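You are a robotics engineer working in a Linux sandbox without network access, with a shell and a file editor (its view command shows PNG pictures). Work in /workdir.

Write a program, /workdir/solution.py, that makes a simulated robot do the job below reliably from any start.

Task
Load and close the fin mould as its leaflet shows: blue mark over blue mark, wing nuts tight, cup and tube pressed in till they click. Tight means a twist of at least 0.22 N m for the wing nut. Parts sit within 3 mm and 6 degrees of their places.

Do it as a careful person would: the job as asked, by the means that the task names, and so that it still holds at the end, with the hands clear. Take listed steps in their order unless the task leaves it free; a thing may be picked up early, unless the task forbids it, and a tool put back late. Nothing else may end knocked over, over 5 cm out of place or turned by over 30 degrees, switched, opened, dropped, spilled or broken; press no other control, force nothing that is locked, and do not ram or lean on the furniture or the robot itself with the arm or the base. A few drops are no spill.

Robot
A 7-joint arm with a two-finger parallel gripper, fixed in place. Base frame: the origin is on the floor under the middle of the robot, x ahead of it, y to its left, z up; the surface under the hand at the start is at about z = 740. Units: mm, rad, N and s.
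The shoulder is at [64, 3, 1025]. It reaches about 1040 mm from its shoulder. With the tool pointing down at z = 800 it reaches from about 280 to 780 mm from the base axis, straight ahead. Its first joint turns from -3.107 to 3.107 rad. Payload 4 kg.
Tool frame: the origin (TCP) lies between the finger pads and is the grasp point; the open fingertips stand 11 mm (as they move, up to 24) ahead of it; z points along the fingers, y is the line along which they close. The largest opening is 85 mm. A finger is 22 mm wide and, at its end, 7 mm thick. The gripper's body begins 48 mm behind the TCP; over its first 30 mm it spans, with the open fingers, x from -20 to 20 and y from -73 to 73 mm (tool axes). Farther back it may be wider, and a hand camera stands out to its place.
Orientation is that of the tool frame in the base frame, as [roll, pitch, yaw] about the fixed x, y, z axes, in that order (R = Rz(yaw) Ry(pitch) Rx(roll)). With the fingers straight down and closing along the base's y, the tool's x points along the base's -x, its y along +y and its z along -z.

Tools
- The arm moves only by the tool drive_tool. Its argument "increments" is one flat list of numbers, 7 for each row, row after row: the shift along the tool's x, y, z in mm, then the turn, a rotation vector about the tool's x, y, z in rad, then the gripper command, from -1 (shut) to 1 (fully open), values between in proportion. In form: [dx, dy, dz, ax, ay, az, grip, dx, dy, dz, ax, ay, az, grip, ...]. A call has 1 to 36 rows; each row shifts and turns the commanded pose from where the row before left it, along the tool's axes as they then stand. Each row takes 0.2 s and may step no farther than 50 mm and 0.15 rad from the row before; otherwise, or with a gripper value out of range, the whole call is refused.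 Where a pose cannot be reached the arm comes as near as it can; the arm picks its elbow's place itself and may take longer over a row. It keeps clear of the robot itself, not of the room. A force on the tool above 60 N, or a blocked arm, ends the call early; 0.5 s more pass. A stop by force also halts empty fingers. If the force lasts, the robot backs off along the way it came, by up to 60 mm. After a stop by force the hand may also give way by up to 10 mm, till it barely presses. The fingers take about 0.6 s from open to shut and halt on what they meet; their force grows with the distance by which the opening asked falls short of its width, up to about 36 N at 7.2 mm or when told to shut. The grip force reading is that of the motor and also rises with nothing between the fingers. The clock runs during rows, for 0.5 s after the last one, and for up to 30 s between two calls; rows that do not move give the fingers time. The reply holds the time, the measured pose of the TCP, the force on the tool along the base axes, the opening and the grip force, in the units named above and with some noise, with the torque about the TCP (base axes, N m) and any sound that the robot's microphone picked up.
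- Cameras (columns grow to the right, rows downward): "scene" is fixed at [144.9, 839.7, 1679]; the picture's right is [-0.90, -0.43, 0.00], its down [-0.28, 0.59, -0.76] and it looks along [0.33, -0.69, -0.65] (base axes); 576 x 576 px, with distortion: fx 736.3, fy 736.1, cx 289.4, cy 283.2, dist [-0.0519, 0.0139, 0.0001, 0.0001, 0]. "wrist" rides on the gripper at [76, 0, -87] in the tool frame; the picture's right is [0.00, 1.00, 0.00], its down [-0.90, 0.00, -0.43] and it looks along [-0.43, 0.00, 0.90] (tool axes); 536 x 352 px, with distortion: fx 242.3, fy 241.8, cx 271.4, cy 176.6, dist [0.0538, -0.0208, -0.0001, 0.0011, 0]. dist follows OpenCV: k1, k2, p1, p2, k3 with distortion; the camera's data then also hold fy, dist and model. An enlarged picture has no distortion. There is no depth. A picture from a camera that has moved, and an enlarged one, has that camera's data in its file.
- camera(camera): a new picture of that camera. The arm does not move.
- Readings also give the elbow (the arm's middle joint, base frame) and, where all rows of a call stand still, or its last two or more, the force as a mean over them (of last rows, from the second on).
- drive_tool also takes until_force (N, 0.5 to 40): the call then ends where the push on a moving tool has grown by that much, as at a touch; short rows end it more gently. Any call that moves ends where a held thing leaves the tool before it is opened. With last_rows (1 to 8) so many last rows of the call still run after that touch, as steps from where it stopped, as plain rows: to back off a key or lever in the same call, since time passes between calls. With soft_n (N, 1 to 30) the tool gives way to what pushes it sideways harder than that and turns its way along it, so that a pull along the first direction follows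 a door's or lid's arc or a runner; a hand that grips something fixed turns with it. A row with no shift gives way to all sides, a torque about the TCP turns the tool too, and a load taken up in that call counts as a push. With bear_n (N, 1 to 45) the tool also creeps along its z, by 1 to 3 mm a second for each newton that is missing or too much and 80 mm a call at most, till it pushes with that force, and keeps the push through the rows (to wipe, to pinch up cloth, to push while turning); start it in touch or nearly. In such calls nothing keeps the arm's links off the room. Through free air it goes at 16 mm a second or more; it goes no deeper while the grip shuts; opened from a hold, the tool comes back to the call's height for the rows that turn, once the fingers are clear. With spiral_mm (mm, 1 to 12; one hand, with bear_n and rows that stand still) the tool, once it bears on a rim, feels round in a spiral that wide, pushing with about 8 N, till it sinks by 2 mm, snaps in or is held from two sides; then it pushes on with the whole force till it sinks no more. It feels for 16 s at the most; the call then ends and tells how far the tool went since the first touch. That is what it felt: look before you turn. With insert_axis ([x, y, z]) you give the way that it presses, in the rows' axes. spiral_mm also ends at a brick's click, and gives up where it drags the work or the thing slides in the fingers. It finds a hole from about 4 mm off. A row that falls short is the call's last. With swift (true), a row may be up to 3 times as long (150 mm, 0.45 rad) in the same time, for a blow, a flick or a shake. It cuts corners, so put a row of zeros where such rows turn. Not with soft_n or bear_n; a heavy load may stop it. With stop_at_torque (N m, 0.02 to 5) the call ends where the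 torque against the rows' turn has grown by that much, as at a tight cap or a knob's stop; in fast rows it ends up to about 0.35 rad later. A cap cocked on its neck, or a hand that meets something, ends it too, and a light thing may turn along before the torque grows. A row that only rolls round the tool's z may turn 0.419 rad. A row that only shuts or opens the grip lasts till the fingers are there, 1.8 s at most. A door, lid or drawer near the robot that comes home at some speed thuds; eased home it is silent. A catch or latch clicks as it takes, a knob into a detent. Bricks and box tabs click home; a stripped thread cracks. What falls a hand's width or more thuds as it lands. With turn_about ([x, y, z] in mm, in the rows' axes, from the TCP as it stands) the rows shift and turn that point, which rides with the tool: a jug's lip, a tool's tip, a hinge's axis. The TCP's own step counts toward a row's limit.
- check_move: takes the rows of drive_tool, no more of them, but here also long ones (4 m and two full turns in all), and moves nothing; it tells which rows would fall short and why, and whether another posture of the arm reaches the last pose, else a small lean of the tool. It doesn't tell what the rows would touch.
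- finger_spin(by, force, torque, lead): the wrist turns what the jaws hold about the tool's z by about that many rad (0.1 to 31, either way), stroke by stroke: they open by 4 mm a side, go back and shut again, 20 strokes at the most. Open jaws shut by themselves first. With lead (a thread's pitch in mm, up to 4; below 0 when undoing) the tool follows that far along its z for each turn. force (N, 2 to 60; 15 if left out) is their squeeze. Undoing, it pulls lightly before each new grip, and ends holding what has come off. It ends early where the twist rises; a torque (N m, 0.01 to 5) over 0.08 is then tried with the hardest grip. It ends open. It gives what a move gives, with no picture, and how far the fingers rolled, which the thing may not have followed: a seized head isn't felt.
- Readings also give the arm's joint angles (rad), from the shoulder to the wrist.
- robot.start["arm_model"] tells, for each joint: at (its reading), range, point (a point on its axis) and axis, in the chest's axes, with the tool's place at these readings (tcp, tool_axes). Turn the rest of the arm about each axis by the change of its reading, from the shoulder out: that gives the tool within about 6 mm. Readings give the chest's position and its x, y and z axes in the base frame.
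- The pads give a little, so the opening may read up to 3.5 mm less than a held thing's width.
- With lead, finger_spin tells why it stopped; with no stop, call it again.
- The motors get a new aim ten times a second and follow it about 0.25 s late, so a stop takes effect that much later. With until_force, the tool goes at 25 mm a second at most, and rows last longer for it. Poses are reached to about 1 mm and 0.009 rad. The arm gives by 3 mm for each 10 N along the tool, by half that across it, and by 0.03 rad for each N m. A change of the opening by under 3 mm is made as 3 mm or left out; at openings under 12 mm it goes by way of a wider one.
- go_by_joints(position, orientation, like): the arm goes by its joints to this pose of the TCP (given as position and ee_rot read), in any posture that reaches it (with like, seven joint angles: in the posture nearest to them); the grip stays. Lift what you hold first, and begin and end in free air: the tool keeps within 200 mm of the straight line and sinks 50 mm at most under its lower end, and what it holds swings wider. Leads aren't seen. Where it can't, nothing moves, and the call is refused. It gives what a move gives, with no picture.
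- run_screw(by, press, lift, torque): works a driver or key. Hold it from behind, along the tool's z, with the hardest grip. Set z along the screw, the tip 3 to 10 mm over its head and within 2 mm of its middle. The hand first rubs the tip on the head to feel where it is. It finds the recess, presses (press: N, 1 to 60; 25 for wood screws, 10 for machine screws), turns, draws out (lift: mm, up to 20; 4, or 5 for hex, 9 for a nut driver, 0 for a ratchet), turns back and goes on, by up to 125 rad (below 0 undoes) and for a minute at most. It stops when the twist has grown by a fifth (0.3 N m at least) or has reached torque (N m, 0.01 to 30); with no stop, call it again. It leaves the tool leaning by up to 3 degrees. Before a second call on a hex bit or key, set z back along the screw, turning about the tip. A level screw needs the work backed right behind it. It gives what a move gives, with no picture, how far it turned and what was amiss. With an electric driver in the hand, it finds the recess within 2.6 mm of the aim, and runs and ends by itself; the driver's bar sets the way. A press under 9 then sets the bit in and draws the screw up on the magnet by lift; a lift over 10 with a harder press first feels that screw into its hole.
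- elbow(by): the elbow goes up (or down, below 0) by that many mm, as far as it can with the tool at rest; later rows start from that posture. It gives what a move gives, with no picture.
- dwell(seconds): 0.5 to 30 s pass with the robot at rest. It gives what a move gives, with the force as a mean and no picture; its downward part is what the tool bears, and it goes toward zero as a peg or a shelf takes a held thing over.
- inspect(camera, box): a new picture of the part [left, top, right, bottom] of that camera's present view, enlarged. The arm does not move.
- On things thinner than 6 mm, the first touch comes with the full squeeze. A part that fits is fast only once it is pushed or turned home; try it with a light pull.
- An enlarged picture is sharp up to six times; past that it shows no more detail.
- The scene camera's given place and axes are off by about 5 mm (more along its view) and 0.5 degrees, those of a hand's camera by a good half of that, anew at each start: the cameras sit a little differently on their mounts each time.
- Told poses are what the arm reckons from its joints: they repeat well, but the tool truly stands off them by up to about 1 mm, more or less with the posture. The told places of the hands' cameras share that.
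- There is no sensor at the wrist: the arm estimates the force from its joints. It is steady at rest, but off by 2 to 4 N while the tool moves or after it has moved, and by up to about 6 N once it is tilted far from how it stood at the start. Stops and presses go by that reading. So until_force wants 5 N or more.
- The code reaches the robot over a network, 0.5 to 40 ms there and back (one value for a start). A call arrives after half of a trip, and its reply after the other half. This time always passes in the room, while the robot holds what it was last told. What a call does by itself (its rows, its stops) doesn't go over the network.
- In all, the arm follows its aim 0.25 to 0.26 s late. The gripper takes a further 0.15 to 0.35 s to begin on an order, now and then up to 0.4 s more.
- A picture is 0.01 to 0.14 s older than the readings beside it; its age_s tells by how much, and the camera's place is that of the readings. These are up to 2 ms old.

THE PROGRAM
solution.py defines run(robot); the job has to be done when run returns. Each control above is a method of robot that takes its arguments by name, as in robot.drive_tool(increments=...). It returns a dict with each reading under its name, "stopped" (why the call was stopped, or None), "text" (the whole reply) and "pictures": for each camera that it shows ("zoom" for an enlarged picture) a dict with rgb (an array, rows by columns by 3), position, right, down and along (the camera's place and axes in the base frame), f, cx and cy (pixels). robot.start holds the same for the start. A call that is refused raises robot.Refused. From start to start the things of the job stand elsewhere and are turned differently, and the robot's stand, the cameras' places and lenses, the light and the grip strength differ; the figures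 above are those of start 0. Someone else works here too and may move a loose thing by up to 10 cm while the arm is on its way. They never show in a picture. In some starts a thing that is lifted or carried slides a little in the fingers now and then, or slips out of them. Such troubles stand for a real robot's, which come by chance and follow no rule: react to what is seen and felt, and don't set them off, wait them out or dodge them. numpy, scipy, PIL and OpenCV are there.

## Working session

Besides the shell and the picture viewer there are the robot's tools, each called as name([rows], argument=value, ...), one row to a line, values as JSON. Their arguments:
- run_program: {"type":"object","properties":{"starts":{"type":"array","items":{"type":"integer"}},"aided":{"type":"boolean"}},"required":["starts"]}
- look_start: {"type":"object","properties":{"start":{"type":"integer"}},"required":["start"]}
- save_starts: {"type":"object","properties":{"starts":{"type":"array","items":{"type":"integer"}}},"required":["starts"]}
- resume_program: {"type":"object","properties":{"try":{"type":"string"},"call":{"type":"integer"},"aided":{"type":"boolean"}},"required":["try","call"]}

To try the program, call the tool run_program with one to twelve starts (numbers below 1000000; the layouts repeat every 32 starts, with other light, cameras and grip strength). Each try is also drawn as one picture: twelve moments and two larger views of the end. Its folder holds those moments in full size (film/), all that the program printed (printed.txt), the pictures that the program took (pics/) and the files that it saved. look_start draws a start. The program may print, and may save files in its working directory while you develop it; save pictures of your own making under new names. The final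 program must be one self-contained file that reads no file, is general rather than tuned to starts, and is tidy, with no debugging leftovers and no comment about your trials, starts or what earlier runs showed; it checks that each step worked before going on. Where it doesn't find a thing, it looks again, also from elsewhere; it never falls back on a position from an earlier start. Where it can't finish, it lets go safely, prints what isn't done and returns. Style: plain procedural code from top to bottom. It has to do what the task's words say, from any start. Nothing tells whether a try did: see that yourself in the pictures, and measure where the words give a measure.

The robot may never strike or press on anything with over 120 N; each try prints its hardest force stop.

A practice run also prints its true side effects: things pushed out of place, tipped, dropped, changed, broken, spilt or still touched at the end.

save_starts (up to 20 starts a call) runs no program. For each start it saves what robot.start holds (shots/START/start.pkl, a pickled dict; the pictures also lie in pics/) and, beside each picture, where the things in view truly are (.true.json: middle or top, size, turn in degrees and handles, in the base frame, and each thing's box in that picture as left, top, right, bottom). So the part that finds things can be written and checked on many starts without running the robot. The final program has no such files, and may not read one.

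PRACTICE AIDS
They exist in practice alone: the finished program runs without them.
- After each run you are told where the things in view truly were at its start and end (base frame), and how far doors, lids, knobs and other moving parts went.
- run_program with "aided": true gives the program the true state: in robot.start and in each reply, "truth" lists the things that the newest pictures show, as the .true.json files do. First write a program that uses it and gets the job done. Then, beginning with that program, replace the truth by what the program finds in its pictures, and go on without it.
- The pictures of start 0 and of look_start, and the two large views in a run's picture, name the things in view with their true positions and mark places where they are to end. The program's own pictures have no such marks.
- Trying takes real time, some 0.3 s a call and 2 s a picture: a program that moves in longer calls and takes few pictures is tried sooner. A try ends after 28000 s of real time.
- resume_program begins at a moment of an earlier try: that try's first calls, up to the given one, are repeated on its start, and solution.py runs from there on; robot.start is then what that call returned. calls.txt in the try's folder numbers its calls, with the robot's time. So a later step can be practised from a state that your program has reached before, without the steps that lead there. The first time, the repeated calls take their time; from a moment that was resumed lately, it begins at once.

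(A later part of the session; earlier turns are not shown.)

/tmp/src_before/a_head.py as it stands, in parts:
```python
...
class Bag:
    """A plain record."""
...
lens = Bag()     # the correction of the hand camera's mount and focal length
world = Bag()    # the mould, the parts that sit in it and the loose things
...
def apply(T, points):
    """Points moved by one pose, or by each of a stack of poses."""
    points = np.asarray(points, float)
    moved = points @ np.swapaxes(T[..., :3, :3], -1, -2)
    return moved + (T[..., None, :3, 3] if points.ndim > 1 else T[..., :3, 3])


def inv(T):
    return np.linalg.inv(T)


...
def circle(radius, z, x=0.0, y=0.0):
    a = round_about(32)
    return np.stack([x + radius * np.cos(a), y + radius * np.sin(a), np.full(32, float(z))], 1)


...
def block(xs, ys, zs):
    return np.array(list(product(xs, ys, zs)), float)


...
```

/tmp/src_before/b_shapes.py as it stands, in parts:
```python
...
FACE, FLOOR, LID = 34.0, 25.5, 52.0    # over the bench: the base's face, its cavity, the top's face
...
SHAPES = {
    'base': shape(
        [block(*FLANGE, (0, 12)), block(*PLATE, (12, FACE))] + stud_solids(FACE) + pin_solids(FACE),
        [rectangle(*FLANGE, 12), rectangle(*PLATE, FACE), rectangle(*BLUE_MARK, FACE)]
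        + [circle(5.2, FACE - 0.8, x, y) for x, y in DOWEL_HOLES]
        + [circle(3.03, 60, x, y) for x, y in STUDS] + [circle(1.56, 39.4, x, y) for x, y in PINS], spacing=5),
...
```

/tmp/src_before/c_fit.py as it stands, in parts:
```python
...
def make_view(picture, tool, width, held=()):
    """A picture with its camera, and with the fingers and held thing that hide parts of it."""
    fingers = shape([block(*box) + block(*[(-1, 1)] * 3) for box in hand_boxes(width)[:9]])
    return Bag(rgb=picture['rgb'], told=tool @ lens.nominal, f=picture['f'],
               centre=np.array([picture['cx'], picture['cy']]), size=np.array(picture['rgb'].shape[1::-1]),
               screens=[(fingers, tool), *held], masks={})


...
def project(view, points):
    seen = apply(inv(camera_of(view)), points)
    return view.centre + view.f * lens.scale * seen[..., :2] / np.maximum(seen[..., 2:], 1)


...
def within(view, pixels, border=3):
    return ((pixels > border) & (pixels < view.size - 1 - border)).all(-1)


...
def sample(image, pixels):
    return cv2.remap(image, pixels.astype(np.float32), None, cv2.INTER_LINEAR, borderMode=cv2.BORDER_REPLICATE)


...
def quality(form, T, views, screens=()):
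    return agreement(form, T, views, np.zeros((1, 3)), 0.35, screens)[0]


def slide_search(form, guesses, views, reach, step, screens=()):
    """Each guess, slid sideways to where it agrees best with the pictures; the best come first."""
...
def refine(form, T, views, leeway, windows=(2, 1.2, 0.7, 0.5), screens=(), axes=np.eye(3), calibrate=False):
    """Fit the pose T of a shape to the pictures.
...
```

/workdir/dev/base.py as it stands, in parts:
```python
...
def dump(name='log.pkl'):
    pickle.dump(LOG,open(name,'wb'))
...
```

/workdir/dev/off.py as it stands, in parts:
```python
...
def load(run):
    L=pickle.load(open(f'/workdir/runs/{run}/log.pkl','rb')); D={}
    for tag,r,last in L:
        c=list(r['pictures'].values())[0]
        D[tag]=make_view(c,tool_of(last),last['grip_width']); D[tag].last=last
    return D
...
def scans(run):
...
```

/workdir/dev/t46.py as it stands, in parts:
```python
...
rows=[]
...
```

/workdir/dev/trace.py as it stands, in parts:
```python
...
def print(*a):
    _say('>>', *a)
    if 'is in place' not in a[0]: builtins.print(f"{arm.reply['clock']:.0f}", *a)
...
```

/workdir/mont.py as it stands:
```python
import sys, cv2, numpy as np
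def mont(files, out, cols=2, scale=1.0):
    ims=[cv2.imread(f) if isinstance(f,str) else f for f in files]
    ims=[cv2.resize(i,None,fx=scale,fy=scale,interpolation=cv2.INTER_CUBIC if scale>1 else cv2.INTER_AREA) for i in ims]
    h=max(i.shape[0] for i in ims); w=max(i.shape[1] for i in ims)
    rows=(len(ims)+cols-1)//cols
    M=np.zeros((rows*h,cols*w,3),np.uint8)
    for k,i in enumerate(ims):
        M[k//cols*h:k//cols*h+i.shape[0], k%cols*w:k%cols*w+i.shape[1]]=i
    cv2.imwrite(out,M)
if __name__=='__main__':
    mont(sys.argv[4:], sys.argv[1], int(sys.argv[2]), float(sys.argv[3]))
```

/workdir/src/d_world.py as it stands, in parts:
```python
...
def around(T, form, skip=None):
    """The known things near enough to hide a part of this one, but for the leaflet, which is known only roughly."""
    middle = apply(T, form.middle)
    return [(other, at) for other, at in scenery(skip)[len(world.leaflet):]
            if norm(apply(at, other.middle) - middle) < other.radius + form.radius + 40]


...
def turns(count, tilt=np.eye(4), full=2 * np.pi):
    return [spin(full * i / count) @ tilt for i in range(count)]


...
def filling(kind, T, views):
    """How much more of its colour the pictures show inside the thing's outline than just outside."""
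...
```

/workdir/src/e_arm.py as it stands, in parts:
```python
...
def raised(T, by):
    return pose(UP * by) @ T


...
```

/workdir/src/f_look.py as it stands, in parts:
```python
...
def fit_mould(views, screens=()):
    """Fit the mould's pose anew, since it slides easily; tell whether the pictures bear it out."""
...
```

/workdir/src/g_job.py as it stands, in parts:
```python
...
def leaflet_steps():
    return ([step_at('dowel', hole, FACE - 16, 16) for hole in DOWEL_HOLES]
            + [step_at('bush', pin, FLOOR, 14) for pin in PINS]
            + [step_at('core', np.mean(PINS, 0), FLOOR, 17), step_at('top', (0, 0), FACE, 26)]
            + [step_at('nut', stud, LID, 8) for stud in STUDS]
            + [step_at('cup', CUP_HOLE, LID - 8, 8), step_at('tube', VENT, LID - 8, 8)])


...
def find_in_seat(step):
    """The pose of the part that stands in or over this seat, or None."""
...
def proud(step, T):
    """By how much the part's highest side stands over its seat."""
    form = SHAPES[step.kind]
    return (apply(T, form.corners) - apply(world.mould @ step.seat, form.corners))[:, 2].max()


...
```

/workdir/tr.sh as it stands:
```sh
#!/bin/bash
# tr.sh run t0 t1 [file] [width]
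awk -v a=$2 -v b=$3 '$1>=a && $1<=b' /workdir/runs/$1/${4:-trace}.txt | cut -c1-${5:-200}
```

View /workdir/v/a.png

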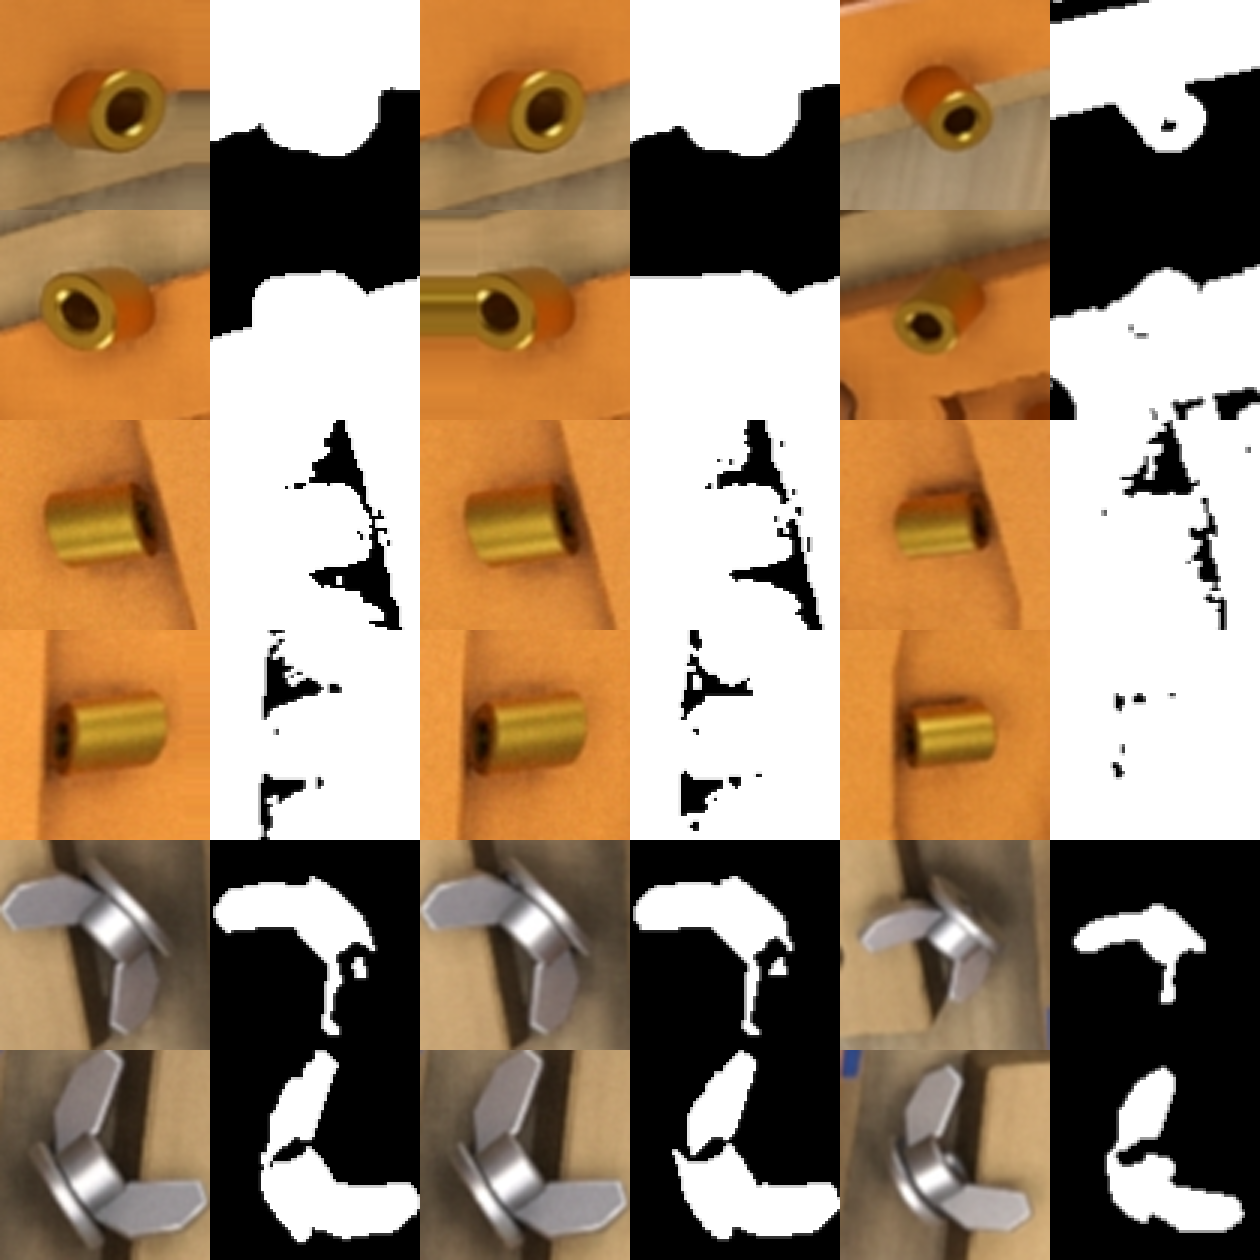

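```bash
cd /workdir && ./tr.sh 034_start67 750 1145 trace 200 | grep -v "unwind\|  fit_mould(..) -> True\|aim(" | cut -c1-190 | head -70
```

```text
 750.5 take(top[427.2,397.9,740.0 h145 t0.0],way(c0.24 w18 o32 pick[425.6,399.0,788.5 h-35 t0.0] place[491.7,69.5,822.5 h89 t0.0]),..) -> None [424.9,399.0,818.9 h-35 t0.1] F[0.6, 1.2, -6.1]
 757.3 DROP top 13 23 [382.9,161.1,865.3 h59 t2.3] [([374.0, 196.0, 780.0], 18)]
 757.3 >> At the top: the top was dropped
 790.4     recheck(top[380.5,191.1,756.3 h-129 t17.7],..,6,3) -> None q0.87 n420 #89
 790.4   borne_out(top[380.5,191.1,756.3 h-129 t17.7]) -> True 
 790.4 survey() -> None cup[511.9,-191.9,755.0 h-135 t89.7] tube[619.4,-208.2,750.0 h-41 t0.0] block[622.3,-188.2,740.0 h-98 t0.0] nut[469.3,-97.6,740.0 h-9 t0.0] nut[354.5,-1.4,740.0 h27 t0
 795.8   fit_mould(..,..) -> True [491.7,71.9,740.0 h-91 t0.0] q0.73 n272 #90
 795.8 find_in_seat(top) -> None q0.41 n393 #91
 799.4 recheck(top[380.5,191.3,757.5 h-129 t18.6],..,6,3) -> None q0.87 n420 #92
 799.4 plan_move(top[380.6,191.4,757.8 h-129 t18.6],..,False,0) -> way(c0.47 w18 o32 pick[368.4,200.8,803.7 h49 t20.0] place[491.7,71.5,822.4 h89 t7.5]) 
 802.6   recheck(top[380.6,191.4,757.8 h-129 t18.6],..,1.50) -> None q0.81 n250 #93
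 811.8   measure_load() -> None [ 6.81 -0.42 48.21] z[-0.13 -0.   -0.99] x[-0.99  0.    0.13] w18.0 q0.86 n195 #94
 813.2 take(top[380.6,191.4,757.8 h-129 t18.6],way(c0.47 w18 o32 pick[368.4,200.8,803.7 h49 t20.0] place[491.7,71.5,822.4 h89 t7.5]),..) -> None [368.2,201.0,835.5 h49 t19.7] F[1.2, 1.7, -7.
 816.1 fit_mould(..) -> True [491.8,71.2,740.0 h-91 t0.0] q0.61 n122 #95
 818.6   measure_load() -> None [ 6.88 -0.39 48.24] z[-0.14 -0.   -0.99] x[-0.99 -0.    0.14] w18.0 q0.86 n196 #96
 824.0   lower(29.67,6) -> True [491.6,70.6,840.2 h89 t7.9] F[0.9, 0.6, -6.6] Tz0.08 w18.0 q[-0.1  0.8  1.1]
 825.3   lower(19.07,12) -> True [492.5,71.3,840.1 h89 t8.0] F[0.8, 0.8, -6.4] Tz-0.01 w18.0 q[-0.1  0.8  1.1]
 842.4   !! the tool went since the first touch: [0.9, 1.3, -0.1] [493.5,72.5,839.7 h89 t7.8] F[-2.1, 1.2, 0.9] Tz0.16 w18.0 q[-0.1  0.8  1.1]
 842.4 sink(top) -> False left 17.0
 843.7   measure_load() -> None [ 6.65 -0.52 48.25] z[-0.13 -0.   -0.99] x[-0.99  0.    0.13] w18.0 q0.86 n195 #97
 846.2   measure_load() -> None [ 6.62 -0.53 48.25] z[-0.13 -0.   -0.99] x[-0.99  0.    0.13] w18.0 q0.86 n195 #98
 852.6   lower(29.40,6) -> True [492.7,71.4,839.9 h89 t7.8] F[1.3, 0.6, -6.2] Tz0.08 w18.0 q[-0.1  0.8  1.1]
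 853.9   lower(18.80,12) -> True [493.0,71.3,839.9 h89 t7.8] F[0.8, 0.5, -6.2] Tz0.02 w18.0 q[-0.1  0.8  1.1]
 871.0   !! the tool went since the first touch: [-4.5, 1.8, 0.0] [488.2,72.9,839.7 h88 t7.6] F[0.3, 0.5, 1.8] Tz0.26 w18.0 q[-0.1  0.8  1.1]
 871.0 sink(top) -> False left 17.0
 872.3   measure_load() -> None [ 6.7  -0.43 48.23] z[-0.13 -0.   -0.99] x[-0.99 -0.    0.13] w18.0 q0.87 n195 #99
 875.0   measure_load() -> None [ 6.63 -0.41 48.24] z[-0.13 -0.   -0.99] x[-0.99 -0.    0.13] w18.0 q0.87 n195 #100
 880.6   lower(29.31,6) -> True [492.6,69.7,848.6 h89 t7.6] F[1.3, 0.8, -6.4] Tz0.16 w18.0 q[-0.1  0.8  1.1]
 881.9   lower(27.51,12) -> True [492.6,69.8,848.3 h89 t7.6] F[1.2, 1.1, -6.4] Tz0.14 w18.0 q[-0.1  0.8  1.1]
 886.6   !! the tool went since the first touch: [-1.5, 1.9, -8.7] | stopped in row 2: it sank and bears again, or is held from two sides; the commanded pose is now the measured one [491.1,7
 886.6 sink(top) -> False left 16.5
 887.9   measure_load() -> None [ 6.59 -0.38 48.24] z[-0.13 -0.   -0.99] x[-0.99 -0.    0.13] w18.0 q0.87 n195 #101
 893.7   lower(29.61,6) -> True [491.3,72.8,847.3 h89 t7.5] F[-1.8, 1.2, -4.8] Tz0.04 w18.0 q[-0.1  0.8  1.1]
 895.3   lower(26.21,12) -> True [490.0,72.5,839.9 h88 t7.6] F[-2.1, 1.1, -5.3] Tz0.09 w18.0 q[-0.1  0.8  1.1]
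 902.6   !! the tool went since the first touch: [-3.4, 0.7, 0.4] | stopped in row 2: it sank and bears again, or is held from two sides; the commanded pose is now the measured one [486.7,73
 902.6 sink(top) -> False left 17.3
 903.9   measure_load() -> None [ 6.51 -0.45 48.26] z[-0.13 -0.   -0.99] x[-0.99  0.    0.13] w18.0 q0.86 n195 #102
 909.7   lower(29.51,6) -> True [493.0,71.9,848.6 h89 t7.6] F[0.4, -1.0, -5.7] Tz0.17 w18.0 q[-0.1  0.8  1.1]
 910.9   lower(27.51,12) -> True [491.4,72.3,847.4 h89 t7.6] F[-0.9, 0.4, -6.0] Tz0.21 w18.0 q[-0.1  0.8  1.1]
 928.0   !! the tool went since the first touch: [-3.6, -0.7, -2.9] [488.0,72.2,842.2 h88 t8.5] F[7.7, 3.7, 0.5] Tz-0.44 w18.0 q[-0.1  0.8  1. ]
 928.0 sink(top) -> False left 19.5
 929.5   measure_load() -> None [ 5.61 -0.45 48.47] z[-0.09 -0.   -1.  ] x[-1.   -0.01  0.09] w18.0 q0.85 n184 #103
 932.3   measure_load() -> None [ 6.02 -0.29 52.25] z[-0.08 -0.   -1.  ] x[-1.   -0.    0.08] w18.0 q0.87 n201 #104
 935.0   measure_load() -> None [ 5.99 -0.25 52.26] z[-0.08 -0.   -1.  ] x[-1.   -0.    0.08] w18.0 q0.86 n201 #105
 941.0   lower(29.92,6) -> True [488.8,69.5,844.1 h89 t5.1] F[-2.9, 1.0, -5.4] Tz0.16 w18.0 q[-0.2  0.8  1.1]
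 942.2   lower(19.12,12) -> True [488.9,69.4,844.0 h89 t5.1] F[-3.4, 0.8, -4.2] Tz0.09 w18.0 q[-0.2  0.8  1.1]
 959.2   !! the tool went since the first touch: [-3.0, 0.7, 0.3] [486.0,70.1,844.4 h88 t4.4] F[2.1, -5.0, 1.3] Tz0.24 w18.0 q[-0.2  0.8  1.1]
 959.2 sink(top) -> False left 17.8
 960.5   measure_load() -> None [ 5.96 -0.41 51.55] z[-0.08 -0.   -1.  ] x[-1.    0.    0.08] w18.0 q0.84 n200 #106
 963.0   measure_load() -> None [ 5.67 -0.6  52.36] z[-0.08  0.   -1.  ] x[-1.   -0.    0.08] w18.0 q0.86 n203 #107
 968.7   lower(30.07,6) -> True [492.8,66.7,852.7 h89 t4.1] F[1.0, 0.0, -5.2] Tz0.01 w18.0 q[-0.2  0.8  1.1]
 970.0   lower(27.67,12) -> True [493.3,66.6,852.8 h89 t4.1] F[1.0, -0.2, -5.1] Tz0.04 w18.0 q[-0.2  0.8  1.1]
 974.6   !! the tool went since the first touch: [-3.7, 3.1, -9.2] | stopped in row 2: it sank and bears again, or is held from two sides; the commanded pose is now the measured one [489.1,6
 974.6 sink(top) -> False left 17.1
 976.0   measure_load() -> None [ 5.52 -0.43 52.33] z[-0.07 -0.   -1.  ] x[-1.   -0.    0.07] w18.0 q0.86 n204 #108
 981.7   lower(29.32,6) -> True [492.6,71.9,852.8 h89 t3.9] F[1.6, 0.9, -6.3] Tz0.05 w18.0 q[-0.2  0.8  1.1]
 983.0   lower(27.81,12) -> True [492.9,72.0,852.7 h88 t3.9] F[0.6, 0.9, -6.7] Tz0.14 w18.0 q[-0.2  0.8  1.1]
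 987.5   !! the tool went since the first touch: [-4.0, -1.2, -9.2] | stopped in row 2: it sank and bears again, or is held from two sides; the commanded pose is now the measured one [489.0,
 987.5 sink(top) -> False left 16.7
 988.8 >> At the top: the top does not go in
 993.8   measure_load() -> None [ 5.35 -0.41 52.34] z[-0.07 -0.   -1.  ] x[-1.    0.    0.07] w18.0 q0.84 n203 #109
1000.0   lower(56.86,6) -> True [366.5,201.3,808.1 h50 t19.0] F[0.7, -0.4, -6.6] Tz0.12 w18.0 q[ 0.   0.6 -0.5]
1002.9 put_down([380.5,191.5,757.5 h-129 t18.5],45) -> None 
1042.9     recheck(top[381.6,191.8,757.1 h-129 t18.6],..,6,3) -> None q0.86 n442 #111
1042.9   borne_out(top[381.6,191.8,757.1 h-129 t18.6]) -> True 
1042.9 survey() -> None cup[511.5,-192.3,754.4 h3 t89.1] tube[619.2,-208.1,750.0 h-44 t0.0] block[622.0,-188.1,740.0 h-98 t0.0] nut[469.2,-97.4,740.0 h-9 t0.0] nut[354.3,-1.3,740.0 h28 t0.0]
1047.9   fit_mould(..,..) -> True [486.4,71.1,740.0 h-91 t0.0] q0.71 n312 #112
1047.9 find_in_seat(top) -> [486.6,70.2,773.7 h-91 t1.8] dz -0.3 proud 1.8 q0.51 n409 #113
1047.9 >> The top is in place.
1047.9 plan_move(nut[354.3,-1.3,740.0 h28 t0.0],..,True,0) -> way(c3.34 w15 o29 pick[352.3,-2.3,769.6 h28 t7.5] place[654.4,7.8,769.6 h75 t7.5]) VIA
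```

```bash
cd /workdir && ./tr.sh 034_start82 280 470 trace 1000 | grep -v "unwind\|fit_mould\|aim(" | sed -E 's/survey\(\) -> None.*(dowel\[[^]]*\]).*/survey \1/' | cut -c1-200; echo; ./tr.sh 034_start77 445 680 trace 1000 | grep -v "unwind\|fit_mould\|aim(" | sed -E 's/survey\(\) -> None.*(block\[[^]]*\]).*(bush\[[^]]*\]).*/survey \1 \2/' | cut -c1-200; echo;  ./tr.sh 034_start82 675 760 trace 1000 | grep -v "unwind\|fit_mould\|aim("| cut -c1-200
```

```text
 284.1   DROP dowel 2 25 [609.8,45.0,837.0 h118 t23.7] [([626.0, 32.0, 770.0], 90), ([621.0, 91.0, 776.0], 0)]
 284.1 >> At the dowel: the dowel was dropped
 326.1     recheck(dowel[622.0,15.4,770.4 h-79 t87.8],..,6,3) -> None q0.62 n62 #27
 326.1   borne_out(dowel[622.0,15.4,770.4 h-79 t87.8]) -> True 
 326.1 survey dowel[621.7,15.7,770.9 h-59 t89.2]
 334.6 find_in_seat(dowel) -> None q0.15 n56 #29
 337.9 recheck(dowel[621.7,15.7,770.9 h-59 t89.2],..,6,3) -> None q0.62 n64 #30
 337.9 plan_move(dowel[621.5,15.6,770.3 h-65 t89.3],..,False,0) -> NOWAY 
 337.9 shove(dowel[621.5,15.6,770.3 h-65 t89.3]) -> None [570.2,48.5,858.3 h60 t0.2] F[-2.8, -1.9, -1.6] Tz-0.16 w84.8 q[0.1 0.9 1. ]
 337.9 >> At the dowel: the dowel cannot be gripped where it is
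 374.2 survey dowel[621.5,15.9,770.1 h-5 t89.8]
 382.4 find_in_seat(dowel) -> None q0.13 n58 #33
 385.8 recheck(dowel[621.5,15.9,770.1 h-5 t89.8],..,6,3) -> None q0.58 n64 #34
 385.8 plan_move(dowel[621.4,15.5,770.1 h-71 t88.6],..,False,4) -> NOWAY 
 385.8 shove(dowel[621.4,15.5,770.1 h-71 t88.6]) -> None [570.7,47.6,858.1 h60 t0.3] F[-0.7, -1.6, 1.2] Tz-0.11 w84.8 q[0.1 0.9 1. ]
 385.8 >> At the dowel: the dowel cannot be gripped where it is
 419.6 survey dowel[621.7,15.8,771.0 h-63 t87.6]
 430.9 find_in_seat(dowel) -> None q0.11 n58 #37
 433.9 recheck(dowel[621.7,15.8,771.0 h-63 t87.6],..,6,3) -> None q0.62 n62 #38
 433.9 plan_move(dowel[621.5,15.7,770.3 h-48 t89.1],..,False,0) -> NOWAY 
 433.9 shove(dowel[621.5,15.7,770.3 h-48 t89.1]) -> None [570.9,47.3,858.3 h60 t0.0] F[0.4, -1.1, 0.5] Tz-0.17 w84.8 q[0.  0.9 1. ]
 433.9 >> At the dowel: the dowel cannot be gripped where it is
 467.2 survey dowel[622.1,15.3,769.7 h-98 t87.0]
 467.2 >> GIVING UP ON dowel
 467.2 >> The dowel is in place.
 467.2 plan_move(bush[517.3,-165.9,739.6 h32 t0.0],..,False,0) -> way(c1.46 w14 o28 pick[517.3,-165.9,773.7 h17 t0.0] place[646.0,49.2,799.6 h45 t0.0]) 

 450.4 DROP bush 12 37 [589.2,-51.1,843.5 h33 t4.1] [([571.0, -61.0, 747.0], 90), ([478.0, 251.0, 774.0], 0)]
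 450.4 >> At the bush: the bush was dropped
 492.2     recheck(bush[567.1,-68.9,747.9 h-165 t89.4],..,6,3) -> None q0.68 n69 #44
 492.2   borne_out(bush[567.1,-68.9,747.9 h-165 t89.4]) -> True 
 492.2 survey block[606.7,-32.2,740.0 h-90 t0.0] bush[566.4,-68.5,746.7 h174 t89.5]
 495.8 find_in_seat(bush) -> None q0.06 n85 #46
 500.3 recheck(bush[566.4,-68.5,746.7 h174 t89.5],..,6,3) -> None q0.67 n77 #47
 500.3 plan_move(bush[566.3,-68.6,747.0 h-157 t87.3],..,False,0) -> NOWAY 
 516.6   lower(18.65,7) -> False [561.6,-27.9,771.8 h90 t20.1] F[0.7, -1.5, 0.8] Tz0.11 w0.0 q[0.  0.8 1.1]
 521.3 shove(bush[566.3,-68.6,747.0 h-157 t87.3]) -> None [561.4,-70.7,812.2 h90 t20.0] F[0.8, -0.6, -1.7] Tz-0.17 w0.0 q[0.  0.8 1.2]
 521.3 >> At the bush: the bush cannot be gripped where it is
 557.8     recheck(bush[570.8,-84.9,746.6 h25 t88.8],..,6,3) -> None q0.74 n87 #49
 557.8   borne_out(bush[570.8,-84.9,746.6 h25 t88.8]) -> True 
 557.8 survey block[607.8,-31.8,740.0 h-89 t0.0] bush[570.1,-85.4,746.6 h57 t86.2]
 562.0 find_in_seat(bush) -> None q0.03 n85 #51
 566.5 recheck(bush[570.1,-85.4,746.6 h57 t86.2],..,6,3) -> None q0.74 n87 #52
 566.5 plan_move(bush[569.8,-85.1,746.8 h39 t88.5],..,False,4) -> NOWAY 
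 581.8   lower(18.32,7) -> False [565.0,-52.7,769.0 h90 t0.1] F[1.7, 0.6, 2.0] Tz0.23 w0.0 q[0.  0.7 1.7]
 586.2 shove(bush[569.8,-85.1,746.8 h39 t88.5]) -> None [564.6,-98.4,809.5 h90 t0.2] F[1.2, -0.2, -0.8] Tz-0.01 w0.0 q[0.  0.8 1.8]
 586.2 >> At the bush: the bush cannot be gripped where it is
 623.5       recheck FAILED q0.56 n71 #54
 623.5   borne_out(bush[591.2,-99.6,746.1 h1 t84.7]) -> False 
 627.3       recheck FAILED q0.41 n82 #55
 627.3   borne_out(bush[579.9,-100.7,747.9 h78 t39.3]) -> False 
 627.3 survey() -> None top[464.8,452.4,740.0 h-23 t0.0] core[409.3,-161.5,740.0 h168 t0.0] cup[349.2,-54.7,753.3 h-176 t89.0] tube[611.5,-52.3,750.0 h-17 t0.0] block[610.5,-32.1,740.0 h-88 t0.0] nut[
 631.4 find_in_seat(bush) -> None q0.06 n85 #57
 631.4 >> At the bush: no bush is to be seen
 676.0     recheck(bush[479.9,252.3,775.0 h-17 t0.0],..,6,3) -> None q0.81 n84 #59
 676.0   borne_out(bush[479.9,252.3,775.0 h-17 t0.0]) -> True 
 676.0 survey block[610.6,-32.5,740.0 h-88 t0.0] bush[477.7,251.5,765.7 h-17 t0.0]
 676.0 >> GIVING UP ON bush
 676.0 >> The bush is in place.
 676.0 plan_move(core[408.6,-161.6,740.0 h168 t0.0],..,False,0) -> way(c1.26 w56 o70 pick[381.2,-155.6,769.5 h-12 t0.0] place[501.6,231.6,795.0 h165 t0.0]) 
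 679.5   recheck(core[408.6,-161.6,740.0 h168 t0.0],..,6) -> None q0.85 n120 #60

 680.6 DROP core 11 28 [565.0,-152.8,802.0 h-17 t2.8] [([567.0, -187.0, 749.0], 0)]
 680.6 >> At the core: the core was dropped
 715.1     recheck(core[523.5,-167.4,740.0 h-23 t0.0],..,6,3) -> None q0.88 n133 #69
 715.1   borne_out(core[523.5,-167.4,740.0 h-23 t0.0]) -> True 
 715.1 survey() -> None top[563.8,352.7,740.0 h27 t0.0] cup[746.7,-184.0,753.8 h-12 t89.4] tube[705.5,-247.6,750.0 h13 t0.0] block[705.8,-227.5,740.0 h-90 t0.0] nut[525.9,-231.1,740.0 h11 t0.0] nut[82
 719.3 find_in_seat(core) -> None q0.67 n99 #71
 723.8 recheck(core[523.4,-167.2,739.9 h-23 t0.6],..,6,3) -> None q0.89 n133 #72
 723.8 plan_move(core[523.7,-167.2,740.0 h-23 t0.4],..,False,0) -> way(c1.46 w56 o70 pick[542.0,-174.9,770.6 h-23 t0.4] place[656.5,28.0,796.0 h-30 t0.0]) 
 726.6   recheck(core[523.7,-167.2,740.0 h-23 t0.4],..,1.50) -> None q0.88 n118 #73
 732.8   measure_load() -> None [-19.46   0.    30.61] z[ 0. -0. -1.] x[1. 0. 0.] w56.4 q0.85 n81 #74
 734.0 take(core[523.7,-167.2,740.0 h-23 t0.4],way(c1.46 w56 o70 pick[542.0,-174.9,770.6 h-23 t0.4] place[656.5,28.0,796.0 h-30 t0.0]),..) -> None [542.0,-174.5,783.5 h-23 t0.3] F[-1.0, 0.3, -2.5] Tz-
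 738.5   measure_load() -> None [-19.34   0.01  30.56] z[ 0. -0. -1.] x[1. 0. 0.] w56.4 q0.83 n80 #75
 744.3   lower(20.17,6) -> True [655.8,27.8,805.2 h-30 t0.1] F[-3.1, -1.6, 1.1] Tz-0.17 w56.4 q[ 0.5  1.1 -0.3]
 745.9   lower(10.71,12) -> True [656.1,27.7,803.9 h-30 t0.1] F[-1.0, -1.5, 1.2] Tz-0.08 w56.4 q[ 0.5  1.1 -0.3]
```

```bash
cd /workdir && ./tr.sh 034_start67 685 745 trace 200 | grep -v unwind | cut -c1-170; cat > dev/t51.py <<'EOF'
exec(open('/workdir/dev/off.py').read())
import collections
def view_of(e):
    lens.nominal=e['nominal']; lens.mount,lens.scale=e['lens']
    pic=dict(e['pic']); pic['rgb']=cv2.imdecode(e['png'],1)
    return make_view(pic,e['tool'],e['width'])
def measure(step,views):
    form=SHAPES[step.kind]
    if not fit_mould(views,[(form,world.mould@step.seat)]): return None
    seat = world.mould @ step.seat
    screens = around(seat, form)
    ways = turns(18, full=np.pi) if step.kind == 'nut' else turns(1)
    guesses = [raised(seat @ way, z) for way in ways for z in np.arange(0, step.depth + 1, 2)]
    windows = (3, 2, 1.2, 0.7, 0.5) if form.radius > 50 else (2, 1.2, 0.7, 0.5)
    fits = [refine(form, T, views, (1, 1, 2, 0.03, 0.03, 0.1), windows, screens)
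            for T in slide_search(form, guesses, views, 1, 1, screens)[:3]]
    score, T = max(((quality(form, T, views, screens), T) for T in fits), key=lambda fit: fit[0])
    return score,proud(step,T),filling(step.kind,T,views)
out=[]
for run in sys.argv[2:]:
    try: L=pickle.load(open(f'/workdir/runs/{run}/log.pkl','rb'))
    except Exception: continue
    tr=[l for l in open(f'/workdir/runs/{run}/trace.txt')]
    E=[e for e in L if 'find_in_seat' in e['tag']]
    for a,b in zip(E[::2],E[1::2]):
        n=len(a['done'])
        world.mould=a['mould']; world.done=[Bag(kind=k,seat=s) for k,s in a['done']]; world.loose=[]; world.leaflet=[]; world.obstacles=[]
        step=leaflet_steps()[n]
        r=measure(step,[view_of(a),view_of(b)])
        said=[l for l in tr if 'find_in_seat(' in l and abs(float(l.split()[0])-b['clock'])<0.3]
        if r: out.append((run,b['clock'],step.kind,bool(said) and '-> None' not in said[0],*r))
pickle.dump(out,open(sys.argv[1],'wb'))
EOF
(OMP_NUM_THREADS=1 python3 dev/t51.py /tmp/s1.pkl $(cd runs; ls -d 034_* 033_* 032_* 026_*) &) ; OMP_NUM_THREADS=1 timeout 570 python3 dev/t51.py /tmp/s2.pkl $(cd runs; ls -d 031_* 025_* 024_* 023_*); ls /tmp/s?.pkl
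```

```text
 691.3 DROP core 16 24 [483.2,78.1,843.8 h-90 t22.5] [([482.0, 38.0, 783.0], 0)]
 691.3 >> At the core: the core was dropped
 724.5   fit_mould(..) -> True [491.7,72.2,740.0 h-91 t0.0] q0.00 n0 #82
 734.2     recheck(core[479.8,86.3,774.1 h-88 t2.5],..,6,3) -> None q0.87 n133 #83
 734.2   borne_out(core[479.8,86.3,774.1 h-88 t2.5]) -> True 
 734.2 survey() -> None top[427.2,397.9,740.0 h145 t0.0] cup[511.0,-191.7,757.0 h83 t88.7] tube[618.8,-207.6,750.0 h-45 t0.0] block[621.4,-187.9,740.0 h-99 t0.0] nut[469.
 737.9   fit_mould(..,..) -> True [491.7,71.5,740.0 h-91 t0.0] q0.81 n650 #84
 737.9 find_in_seat(core) -> [492.3,118.9,765.3 h-91 t0.0] dz -0.2 proud -0.1 q0.63 n69 #85
 737.9 >> The core is in place.
 737.9 plan_move(top[427.2,397.9,740.0 h145 t0.0],..,False,0) -> way(c0.24 w18 o32 pick[425.6,399.0,788.5 h-35 t0.0] place[491.7,69.5,822.5 h89 t0.0]) 
 741.0   recheck(top[427.2,397.9,740.0 h145 t0.0],..,6) -> None q0.86 n256 #86
/tmp/s1.pkl
/tmp/s2.pkl
```

```bash
cd /workdir && python3 - <<'EOF'
import pickle,numpy as np
O=pickle.load(open('/tmp/s1.pkl','rb'))+pickle.load(open('/tmp/s2.pkl','rb'))
for k in ('dowel','bush','core','top','nut','cup','tube'):
    A=sorted([o for o in O if o[2]==k and o[3]],key=lambda o:o[4]); R=sorted([o for o in O if o[2]==k and not o[3]],key=lambda o:-o[4])
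    f=lambda o:f"{o[0]}@{o[1]:.0f} q{o[4]:.2f} p{o[5]:.1f} f{o[6]:.2f}"
    print(k,len(A),len(R),'\n  accepted lowest:',' | '.join(map(f,A[:7])),'\n  rejected highest:',' | '.join(map(f,R[:5])))
EOF
```

```text
dowel 111 27 
  accepted lowest: 031_start1@79 q0.70 p1.0 f0.11 | 026_start19@135 q0.72 p1.3 f0.09 | 031_start51@120 q0.72 p1.3 f0.10 | 026_start1@89 q0.73 p1.2 f0.11 | 026_start44@133 q0.73 p0.9 f0.14 | 031_start42@99 q0.73 p0.5 f0.09 | 032_start51@84 q0.73 p0.8 f0.07 
  rejected highest: 034_start80@254 q0.31 p14.0 f0.00 | 026_start17@237 q0.28 p11.3 f0.00 | 034_start77@287 q0.27 p14.0 f0.00 | 033_start66@260 q0.26 p10.8 f0.00 | 026_start2@209 q0.26 p10.5 f0.00
bush 122 30 
  accepted lowest: 026_start1@147 q0.81 p0.1 f0.62 | 034_start80@359 q0.82 p-0.1 f0.68 | 032_start33@130 q0.83 p0.3 f0.73 | 034_start69@648 q0.83 p0.3 f0.79 | 026_start18@160 q0.83 p-0.1 f0.72 | 031_start1@133 q0.83 p0.6 f0.66 | 031_start18@150 q0.83 p-0.8 f0.69 
  rejected highest: 034_start77@496 q0.12 p0.8 f-0.07 | 034_start82@534 q0.12 p6.6 f-0.05 | 033_start72@422 q0.11 p2.9 f-0.05 | 034_start80@330 q0.11 p7.3 f-0.31 | 034_start82@620 q0.10 p8.2 f-0.11
core 77 27 
  accepted lowest: 034_start67@738 q0.39 p0.5 f0.37 | 034_start69@1035 q0.66 p9.7 f0.94 | 034_start69@1021 q0.67 p8.2 f0.94 | 034_start69@1301 q0.68 p9.0 f0.94 | 034_start69@1313 q0.68 p9.7 f0.94 | 034_start69@1288 q0.68 p8.4 f0.94 | 034_start69@1008 q0.68 p10.0 f0.94 
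  rejected highest: 033_start72@606 q0.74 p0.9 f0.00 | 025_start12@361 q0.70 p-1.7 f0.00 | 026_start46@245 q0.69 p-0.8 f0.00 | 033_start66@558 q0.68 p1.1 f0.00 | 034_start82@1285 q0.68 p-2.2 f0.00
top 76 29 
  accepted lowest: 034_start67@1048 q0.50 p1.8 f0.00 | 026_start1@397 q0.79 p1.9 f0.00 | 025_start6@246 q0.79 p0.6 f0.00 | 026_start1@382 q0.79 p2.4 f0.00 | 032_start38@238 q0.80 p0.8 f0.00 | 033_start66@685 q0.80 p1.7 f0.00 | 025_start7@242 q0.80 p1.1 f0.00 
  rejected highest: 034_start69@1703 q0.46 p5.3 f0.00 | 031_start51@706 q0.46 p6.2 f0.00 | 023_start7@225 q0.45 p3.2 f0.00 | 032_start36@268 q0.41 p4.8 f0.00 | 023_start3@217 q0.41 p9.1 f0.00
nut 250 54 
  accepted lowest: 025_start12@638 q0.60 p1.0 f0.80 | 031_start17@451 q0.64 p1.0 f0.81 | 031_start17@298 q0.65 p7.8 f0.71 | 026_start9@487 q0.65 p1.0 f0.85 | 031_start1@282 q0.66 p7.0 f0.80 | 024_start17@551 q0.66 p0.7 f0.84 | 026_start9@333 q0.66 p7.5 f0.81 
  rejected highest: 034_start74@1279 q0.14 p-0.3 f0.18 | 024_start5@635 q0.13 p0.3 f0.18 | 031_start2@316 q0.13 p-0.2 f0.22 | 025_start12@822 q0.13 p1.0 f0.19 | 023_start3@394 q0.13 p0.1 f0.17
cup 121 30 
  accepted lowest: 023_start14@950 q0.62 p-0.0 f0.94 | 023_start14@912 q0.62 p0.2 f0.95 | 023_start14@931 q0.62 p0.5 f0.94 | 025_start5@709 q0.90 p1.1 f0.85 | 025_start5@729 q0.90 p0.4 f0.85 | 025_start3@711 q0.90 p0.3 f0.85 | 034_start82@2396 q0.91 p0.5 f0.76 
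  rejected highest: 034_start67@1824 q0.13 p9.2 f0.00 | 034_start77@1625 q0.09 p1.0 f0.00 | 024_start8@910 q0.08 p0.6 f0.00 | 023_start11@969 q0.07 p0.1 f0.00 | 034_start82@2295 q0.07 p-0.1 f0.00
tube 122 27 
  accepted lowest: 026_start1@944 q0.78 p2.0 f0.62 | 032_start33@744 q0.80 p2.2 f0.57 | 032_start33@758 q0.81 p0.4 f0.57 | 032_start41@852 q0.81 p0.4 f0.59 | 026_start0@827 q0.81 p0.4 f0.33 | 023_start7@1095 q0.81 p1.4 f0.31 | 025_start15@893 q0.82 p1.5 f0.36 
  rejected highest: 024_start13@1160 q0.19 p5.8 f-0.04 | 033_start66@1487 q0.15 p3.4 f0.00 | 023_start11@1179 q0.15 p9.3 f0.14 | 024_start5@1174 q0.14 p8.3 f-0.05 | 034_start67@2100 q0.14 p7.5 f0.21
```

```bash
cd /workdir && python3 - <<'EOF'
import pickle,numpy as np
O=pickle.load(open('/tmp/s1.pkl','rb'))+pickle.load(open('/tmp/s2.pkl','rb'))
print(np.sort([round(o[6],2) for o in O if o[2]=='core'])[20:45]); print(np.sort([round(o[4],2) for o in O if o[2]=='core' and o[6]>.5])[:20])
EOF
cat > dev/t52.py <<'EOF'
exec(open('/workdir/dev/off.py').read())
def ab(v):
    logs=np.log(cv2.GaussianBlur(v.rgb.astype(np.float32),(0,0),0.8)+8); return np.dstack([logs[...,0]-logs[...,1],logs[...,1]-logs[...,2]])
seen=set(); rows=[]
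for d in sorted(glob.glob('/workdir/runs/02[56]_*')+glob.glob('/workdir/runs/03[1-4]_*')):
    run=d.split('/')[-1]; s=run.split('start')[1]
    if s in seen: continue
    seen.add(s)
    S=scans(run)[0]; L=pickle.load(open(d+'/log.pkl','rb')); e=[e for e in L if e['loose'] and sum(k=='bush' for k,_ in e['loose'])==2][0]
    M=e['mould']; face=apply(M,block(np.arange(-80,81,8),(-48,48,44),[FACE])); face=face[~((apply(inv(M),face)[:,1]<0)&(apply(inv(M),face)[:,0]<-20))]
    cav=apply(M,block(np.arange(-30,20,5),(-10,0,10),[FLOOR]))
    ring=np.vstack([apply(T,circle(5.4,17)) for k,T in e['loose'] if k=='bush'])
    side=np.vstack([apply(T,circle(0,9)) for k,T in e['loose'] if k=='bush'])
    out=[]
    for P in (np.vstack([face,cav]),ring):
        q=np.vstack([sample(ab(v),project(v,P[within(v,project(v,P))])[None])[0] for v in S if within(v,project(v,P)).any()])
        out.append(q)
    m,b=out
    print(f"{run:12s} mould a {np.percentile(m[:,0],(2,10,50,90)).round(2)} b {np.percentile(m[:,1],(10,50,90)).round(2)} | brass a {np.percentile(b[:,0],(10,50,90)).round(2)} b {np.percentile(b[:,1],(10,50,90)).round(2)}",flush=True)
    rows.append((run,m,b))
pickle.dump(rows,open('/tmp/ab.pkl','wb'))
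EOF
python3 dev/t52.py
```

```text
[0.   0.   0.   0.   0.   0.   0.36 0.37 0.9  0.9  0.9  0.9  0.9  0.9
 0.9  0.9  0.9  0.9  0.9  0.91 0.91 0.91 0.91 0.91 0.91]
[0.66 0.67 0.68 0.68 0.68 0.68 0.7  0.71 0.71 0.72 0.89 0.89 0.9  0.9
 0.9  0.91 0.91 0.91 0.91 0.91]
025_start10  mould a [0.33 0.35 0.41 0.47] b [0.42 0.59 0.7 ] | brass a [0.03 0.05 0.11] b [0.29 0.43 0.7 ]
025_start11  mould a [0.15 0.25 0.37 0.41] b [0.24 0.5  0.63] | brass a [0.03 0.19 0.24] b [0.44 0.83 0.95]
025_start12  mould a [0.22 0.29 0.4  0.48] b [0.26 0.52 0.75] | brass a [0.01 0.12 0.24] b [0.1  0.65 0.95]
025_start13  mould a [0.2  0.28 0.43 0.48] b [0.28 0.63 0.82] | brass a [0.28 0.3  0.31] b [0.95 1.01 1.08]
025_start14  mould a [0.15 0.21 0.4  0.46] b [0.24 0.6  0.81] | brass a [0.01 0.02 0.07] b [0.32 0.42 0.66]
025_start15  mould a [0.41 0.44 0.46 0.48] b [0.65 0.82 0.88] | brass a [0.05 0.12 0.16] b [0.56 0.74 0.84]
025_start3   mould a [0.15 0.21 0.36 0.41] b [0.15 0.44 0.57] | brass a [0.03 0.16 0.24] b [0.42 0.8  0.91]
025_start4   mould a [0.24 0.28 0.35 0.43] b [0.28 0.44 0.6 ] | brass a [0.04 0.17 0.28] b [0.46 0.82 1.  ]
025_start5   mould a [0.4  0.42 0.43 0.45] b [0.79 0.85 0.88] | brass a [0.04 0.09 0.16] b [0.53 0.68 0.88]
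025_start6   mould a [0.14 0.17 0.37 0.42] b [0.17 0.55 0.74] | brass a [0.02 0.04 0.1 ] b [0.51 0.59 0.8 ]
025_start7   mould a [0.19 0.26 0.36 0.42] b [0.3  0.49 0.66] | brass a [0.03 0.06 0.27] b [0.54 0.62 1.02]
025_start8   mould a [0.21 0.23 0.3  0.37] b [0.29 0.42 0.59] | brass a [0.2  0.23 0.25] b [0.83 0.95 1.02]
026_start0   mould a [0.22 0.28 0.46 0.52] b [0.28 0.62 0.86] | brass a [0.27 0.31 0.33] b [0.78 1.   1.11]
026_start1   mould a [0.12 0.28 0.35 0.39] b [0.42 0.72 0.78] | brass a [-0.01  0.    0.1 ] b [0.21 0.33 0.71]
026_start16  mould a [0.39 0.43 0.46 0.5 ] b [0.65 0.82 0.88] | brass a [0.01 0.03 0.29] b [0.2  0.51 1.05]
026_start17  mould a [0.4  0.44 0.48 0.5 ] b [0.68 0.84 0.89] | brass a [0.01 0.13 0.27] b [0.15 0.58 1.02]
026_start18  mould a [0.45 0.46 0.48 0.49] b [0.81 0.87 0.9 ] | brass a [0.07 0.2  0.27] b [0.56 0.83 1.04]
026_start19  mould a [0.32 0.34 0.39 0.43] b [0.36 0.46 0.6 ] | brass a [0.02 0.1  0.21] b [0.35 0.69 0.87]
026_start2   mould a [0.15 0.32 0.4  0.43] b [0.42 0.66 0.81] | brass a [0.04 0.06 0.26] b [0.63 0.68 1.06]
026_start44  mould a [0.17 0.22 0.35 0.41] b [0.21 0.51 0.73] | brass a [0.   0.08 0.18] b [0.07 0.68 0.92]
026_start46  mould a [0.16 0.2  0.39 0.45] b [0.22 0.57 0.8 ] | brass a [0.   0.03 0.09] b [0.35 0.51 0.72]
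026_start9   mould a [0.18 0.37 0.44 0.47] b [0.51 0.71 0.79] | brass a [0.   0.01 0.2 ] b [0.3  0.39 0.89]
031_start35  mould a [0.21 0.28 0.41 0.46] b [0.25 0.49 0.64] | brass a [0.07 0.2  0.31] b [0.45 0.8  1.01]
031_start37  mould a [0.38 0.4  0.41 0.43] b [0.79 0.85 0.87] | brass a [0.04 0.1  0.16] b [0.66 0.78 0.89]
031_start39  mould a [0.22 0.27 0.35 0.42] b [0.24 0.43 0.62] | brass a [0.04 0.15 0.26] b [0.62 0.84 1.03]
031_start42  mould a [0.29 0.31 0.38 0.45] b [0.41 0.59 0.72] | brass a [0.01 0.03 0.08] b [0.12 0.35 0.67]
031_start45  mould a [0.21 0.3  0.44 0.5 ] b [0.34 0.64 0.85] | brass a [0.28 0.3  0.31] b [0.9  1.   1.09]
031_start51  mould a [0.28 0.3  0.34 0.39] b [0.41 0.49 0.66] | brass a [0.03 0.11 0.17] b [0.2  0.7  0.81]
032_start32  mould a [0.23 0.3  0.44 0.5 ] b [0.33 0.59 0.83] | brass a [0.27 0.32 0.34] b [0.69 1.   1.09]
032_start33  mould a [0.22 0.37 0.42 0.45] b [0.49 0.76 0.83] | brass a [0.02 0.03 0.14] b [0.2  0.31 0.74]
032_start36  mould a [0.19 0.22 0.31 0.38] b [0.18 0.34 0.52] | brass a [0.01 0.14 0.24] b [0.43 0.78 0.95]
032_start38  mould a [0.26 0.3  0.48 0.53] b [0.22 0.65 0.82] | brass a [0.09 0.11 0.2 ] b [0.61 0.74 0.93]
032_start40  mould a [0.12 0.18 0.3  0.38] b [0.26 0.4  0.58] | brass a [0.22 0.25 0.27] b [0.91 0.97 1.05]
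032_start41  mould a [0.27 0.43 0.49 0.51] b [0.56 0.75 0.81] | brass a [0.01 0.05 0.25] b [0.2  0.56 0.9 ]
032_start43  mould a [0.16 0.23 0.39 0.42] b [0.18 0.47 0.58] | brass a [0.07 0.14 0.26] b [0.55 0.72 0.93]
032_start47  mould a [0.39 0.41 0.43 0.45] b [0.64 0.79 0.85] | brass a [0.03 0.08 0.12] b [0.44 0.64 0.73]
033_start66  mould a [0.08 0.32 0.43 0.46] b [0.4  0.62 0.78] | brass a [0.02 0.15 0.28] b [0.56 0.72 1.  ]
033_start72  mould a [0.26 0.28 0.35 0.41] b [0.22 0.41 0.56] | brass a [0.24 0.28 0.3 ] b [0.83 0.95 1.06]
034_start67  mould a [0.24 0.31 0.41 0.45] b [0.27 0.51 0.65] | brass a [0.02 0.18 0.31] b [0.27 0.76 1.  ]
034_start69  mould a [0.4  0.42 0.43 0.46] b [0.78 0.85 0.87] | brass a [0.02 0.07 0.16] b [0.4  0.64 0.88]
034_start74  mould a [0.3  0.33 0.4  0.46] b [0.35 0.55 0.66] | brass a [0.01 0.04 0.1 ] b [0.14 0.38 0.68]
034_start77  mould a [0.17 0.27 0.41 0.47] b [0.31 0.62 0.81] | brass a [0.24 0.28 0.29] b [0.77 0.97 1.05]
034_start80  mould a [0.41 0.44 0.47 0.5 ] b [0.67 0.84 0.89] | brass a [0.02 0.06 0.3 ] b [0.15 0.38 1.08]
034_start82  mould a [0.37 0.38 0.39 0.4 ] b [0.76 0.82 0.84] | brass a [-0.02  0.11  0.2 ] b [0.38 0.74 1.02]
```

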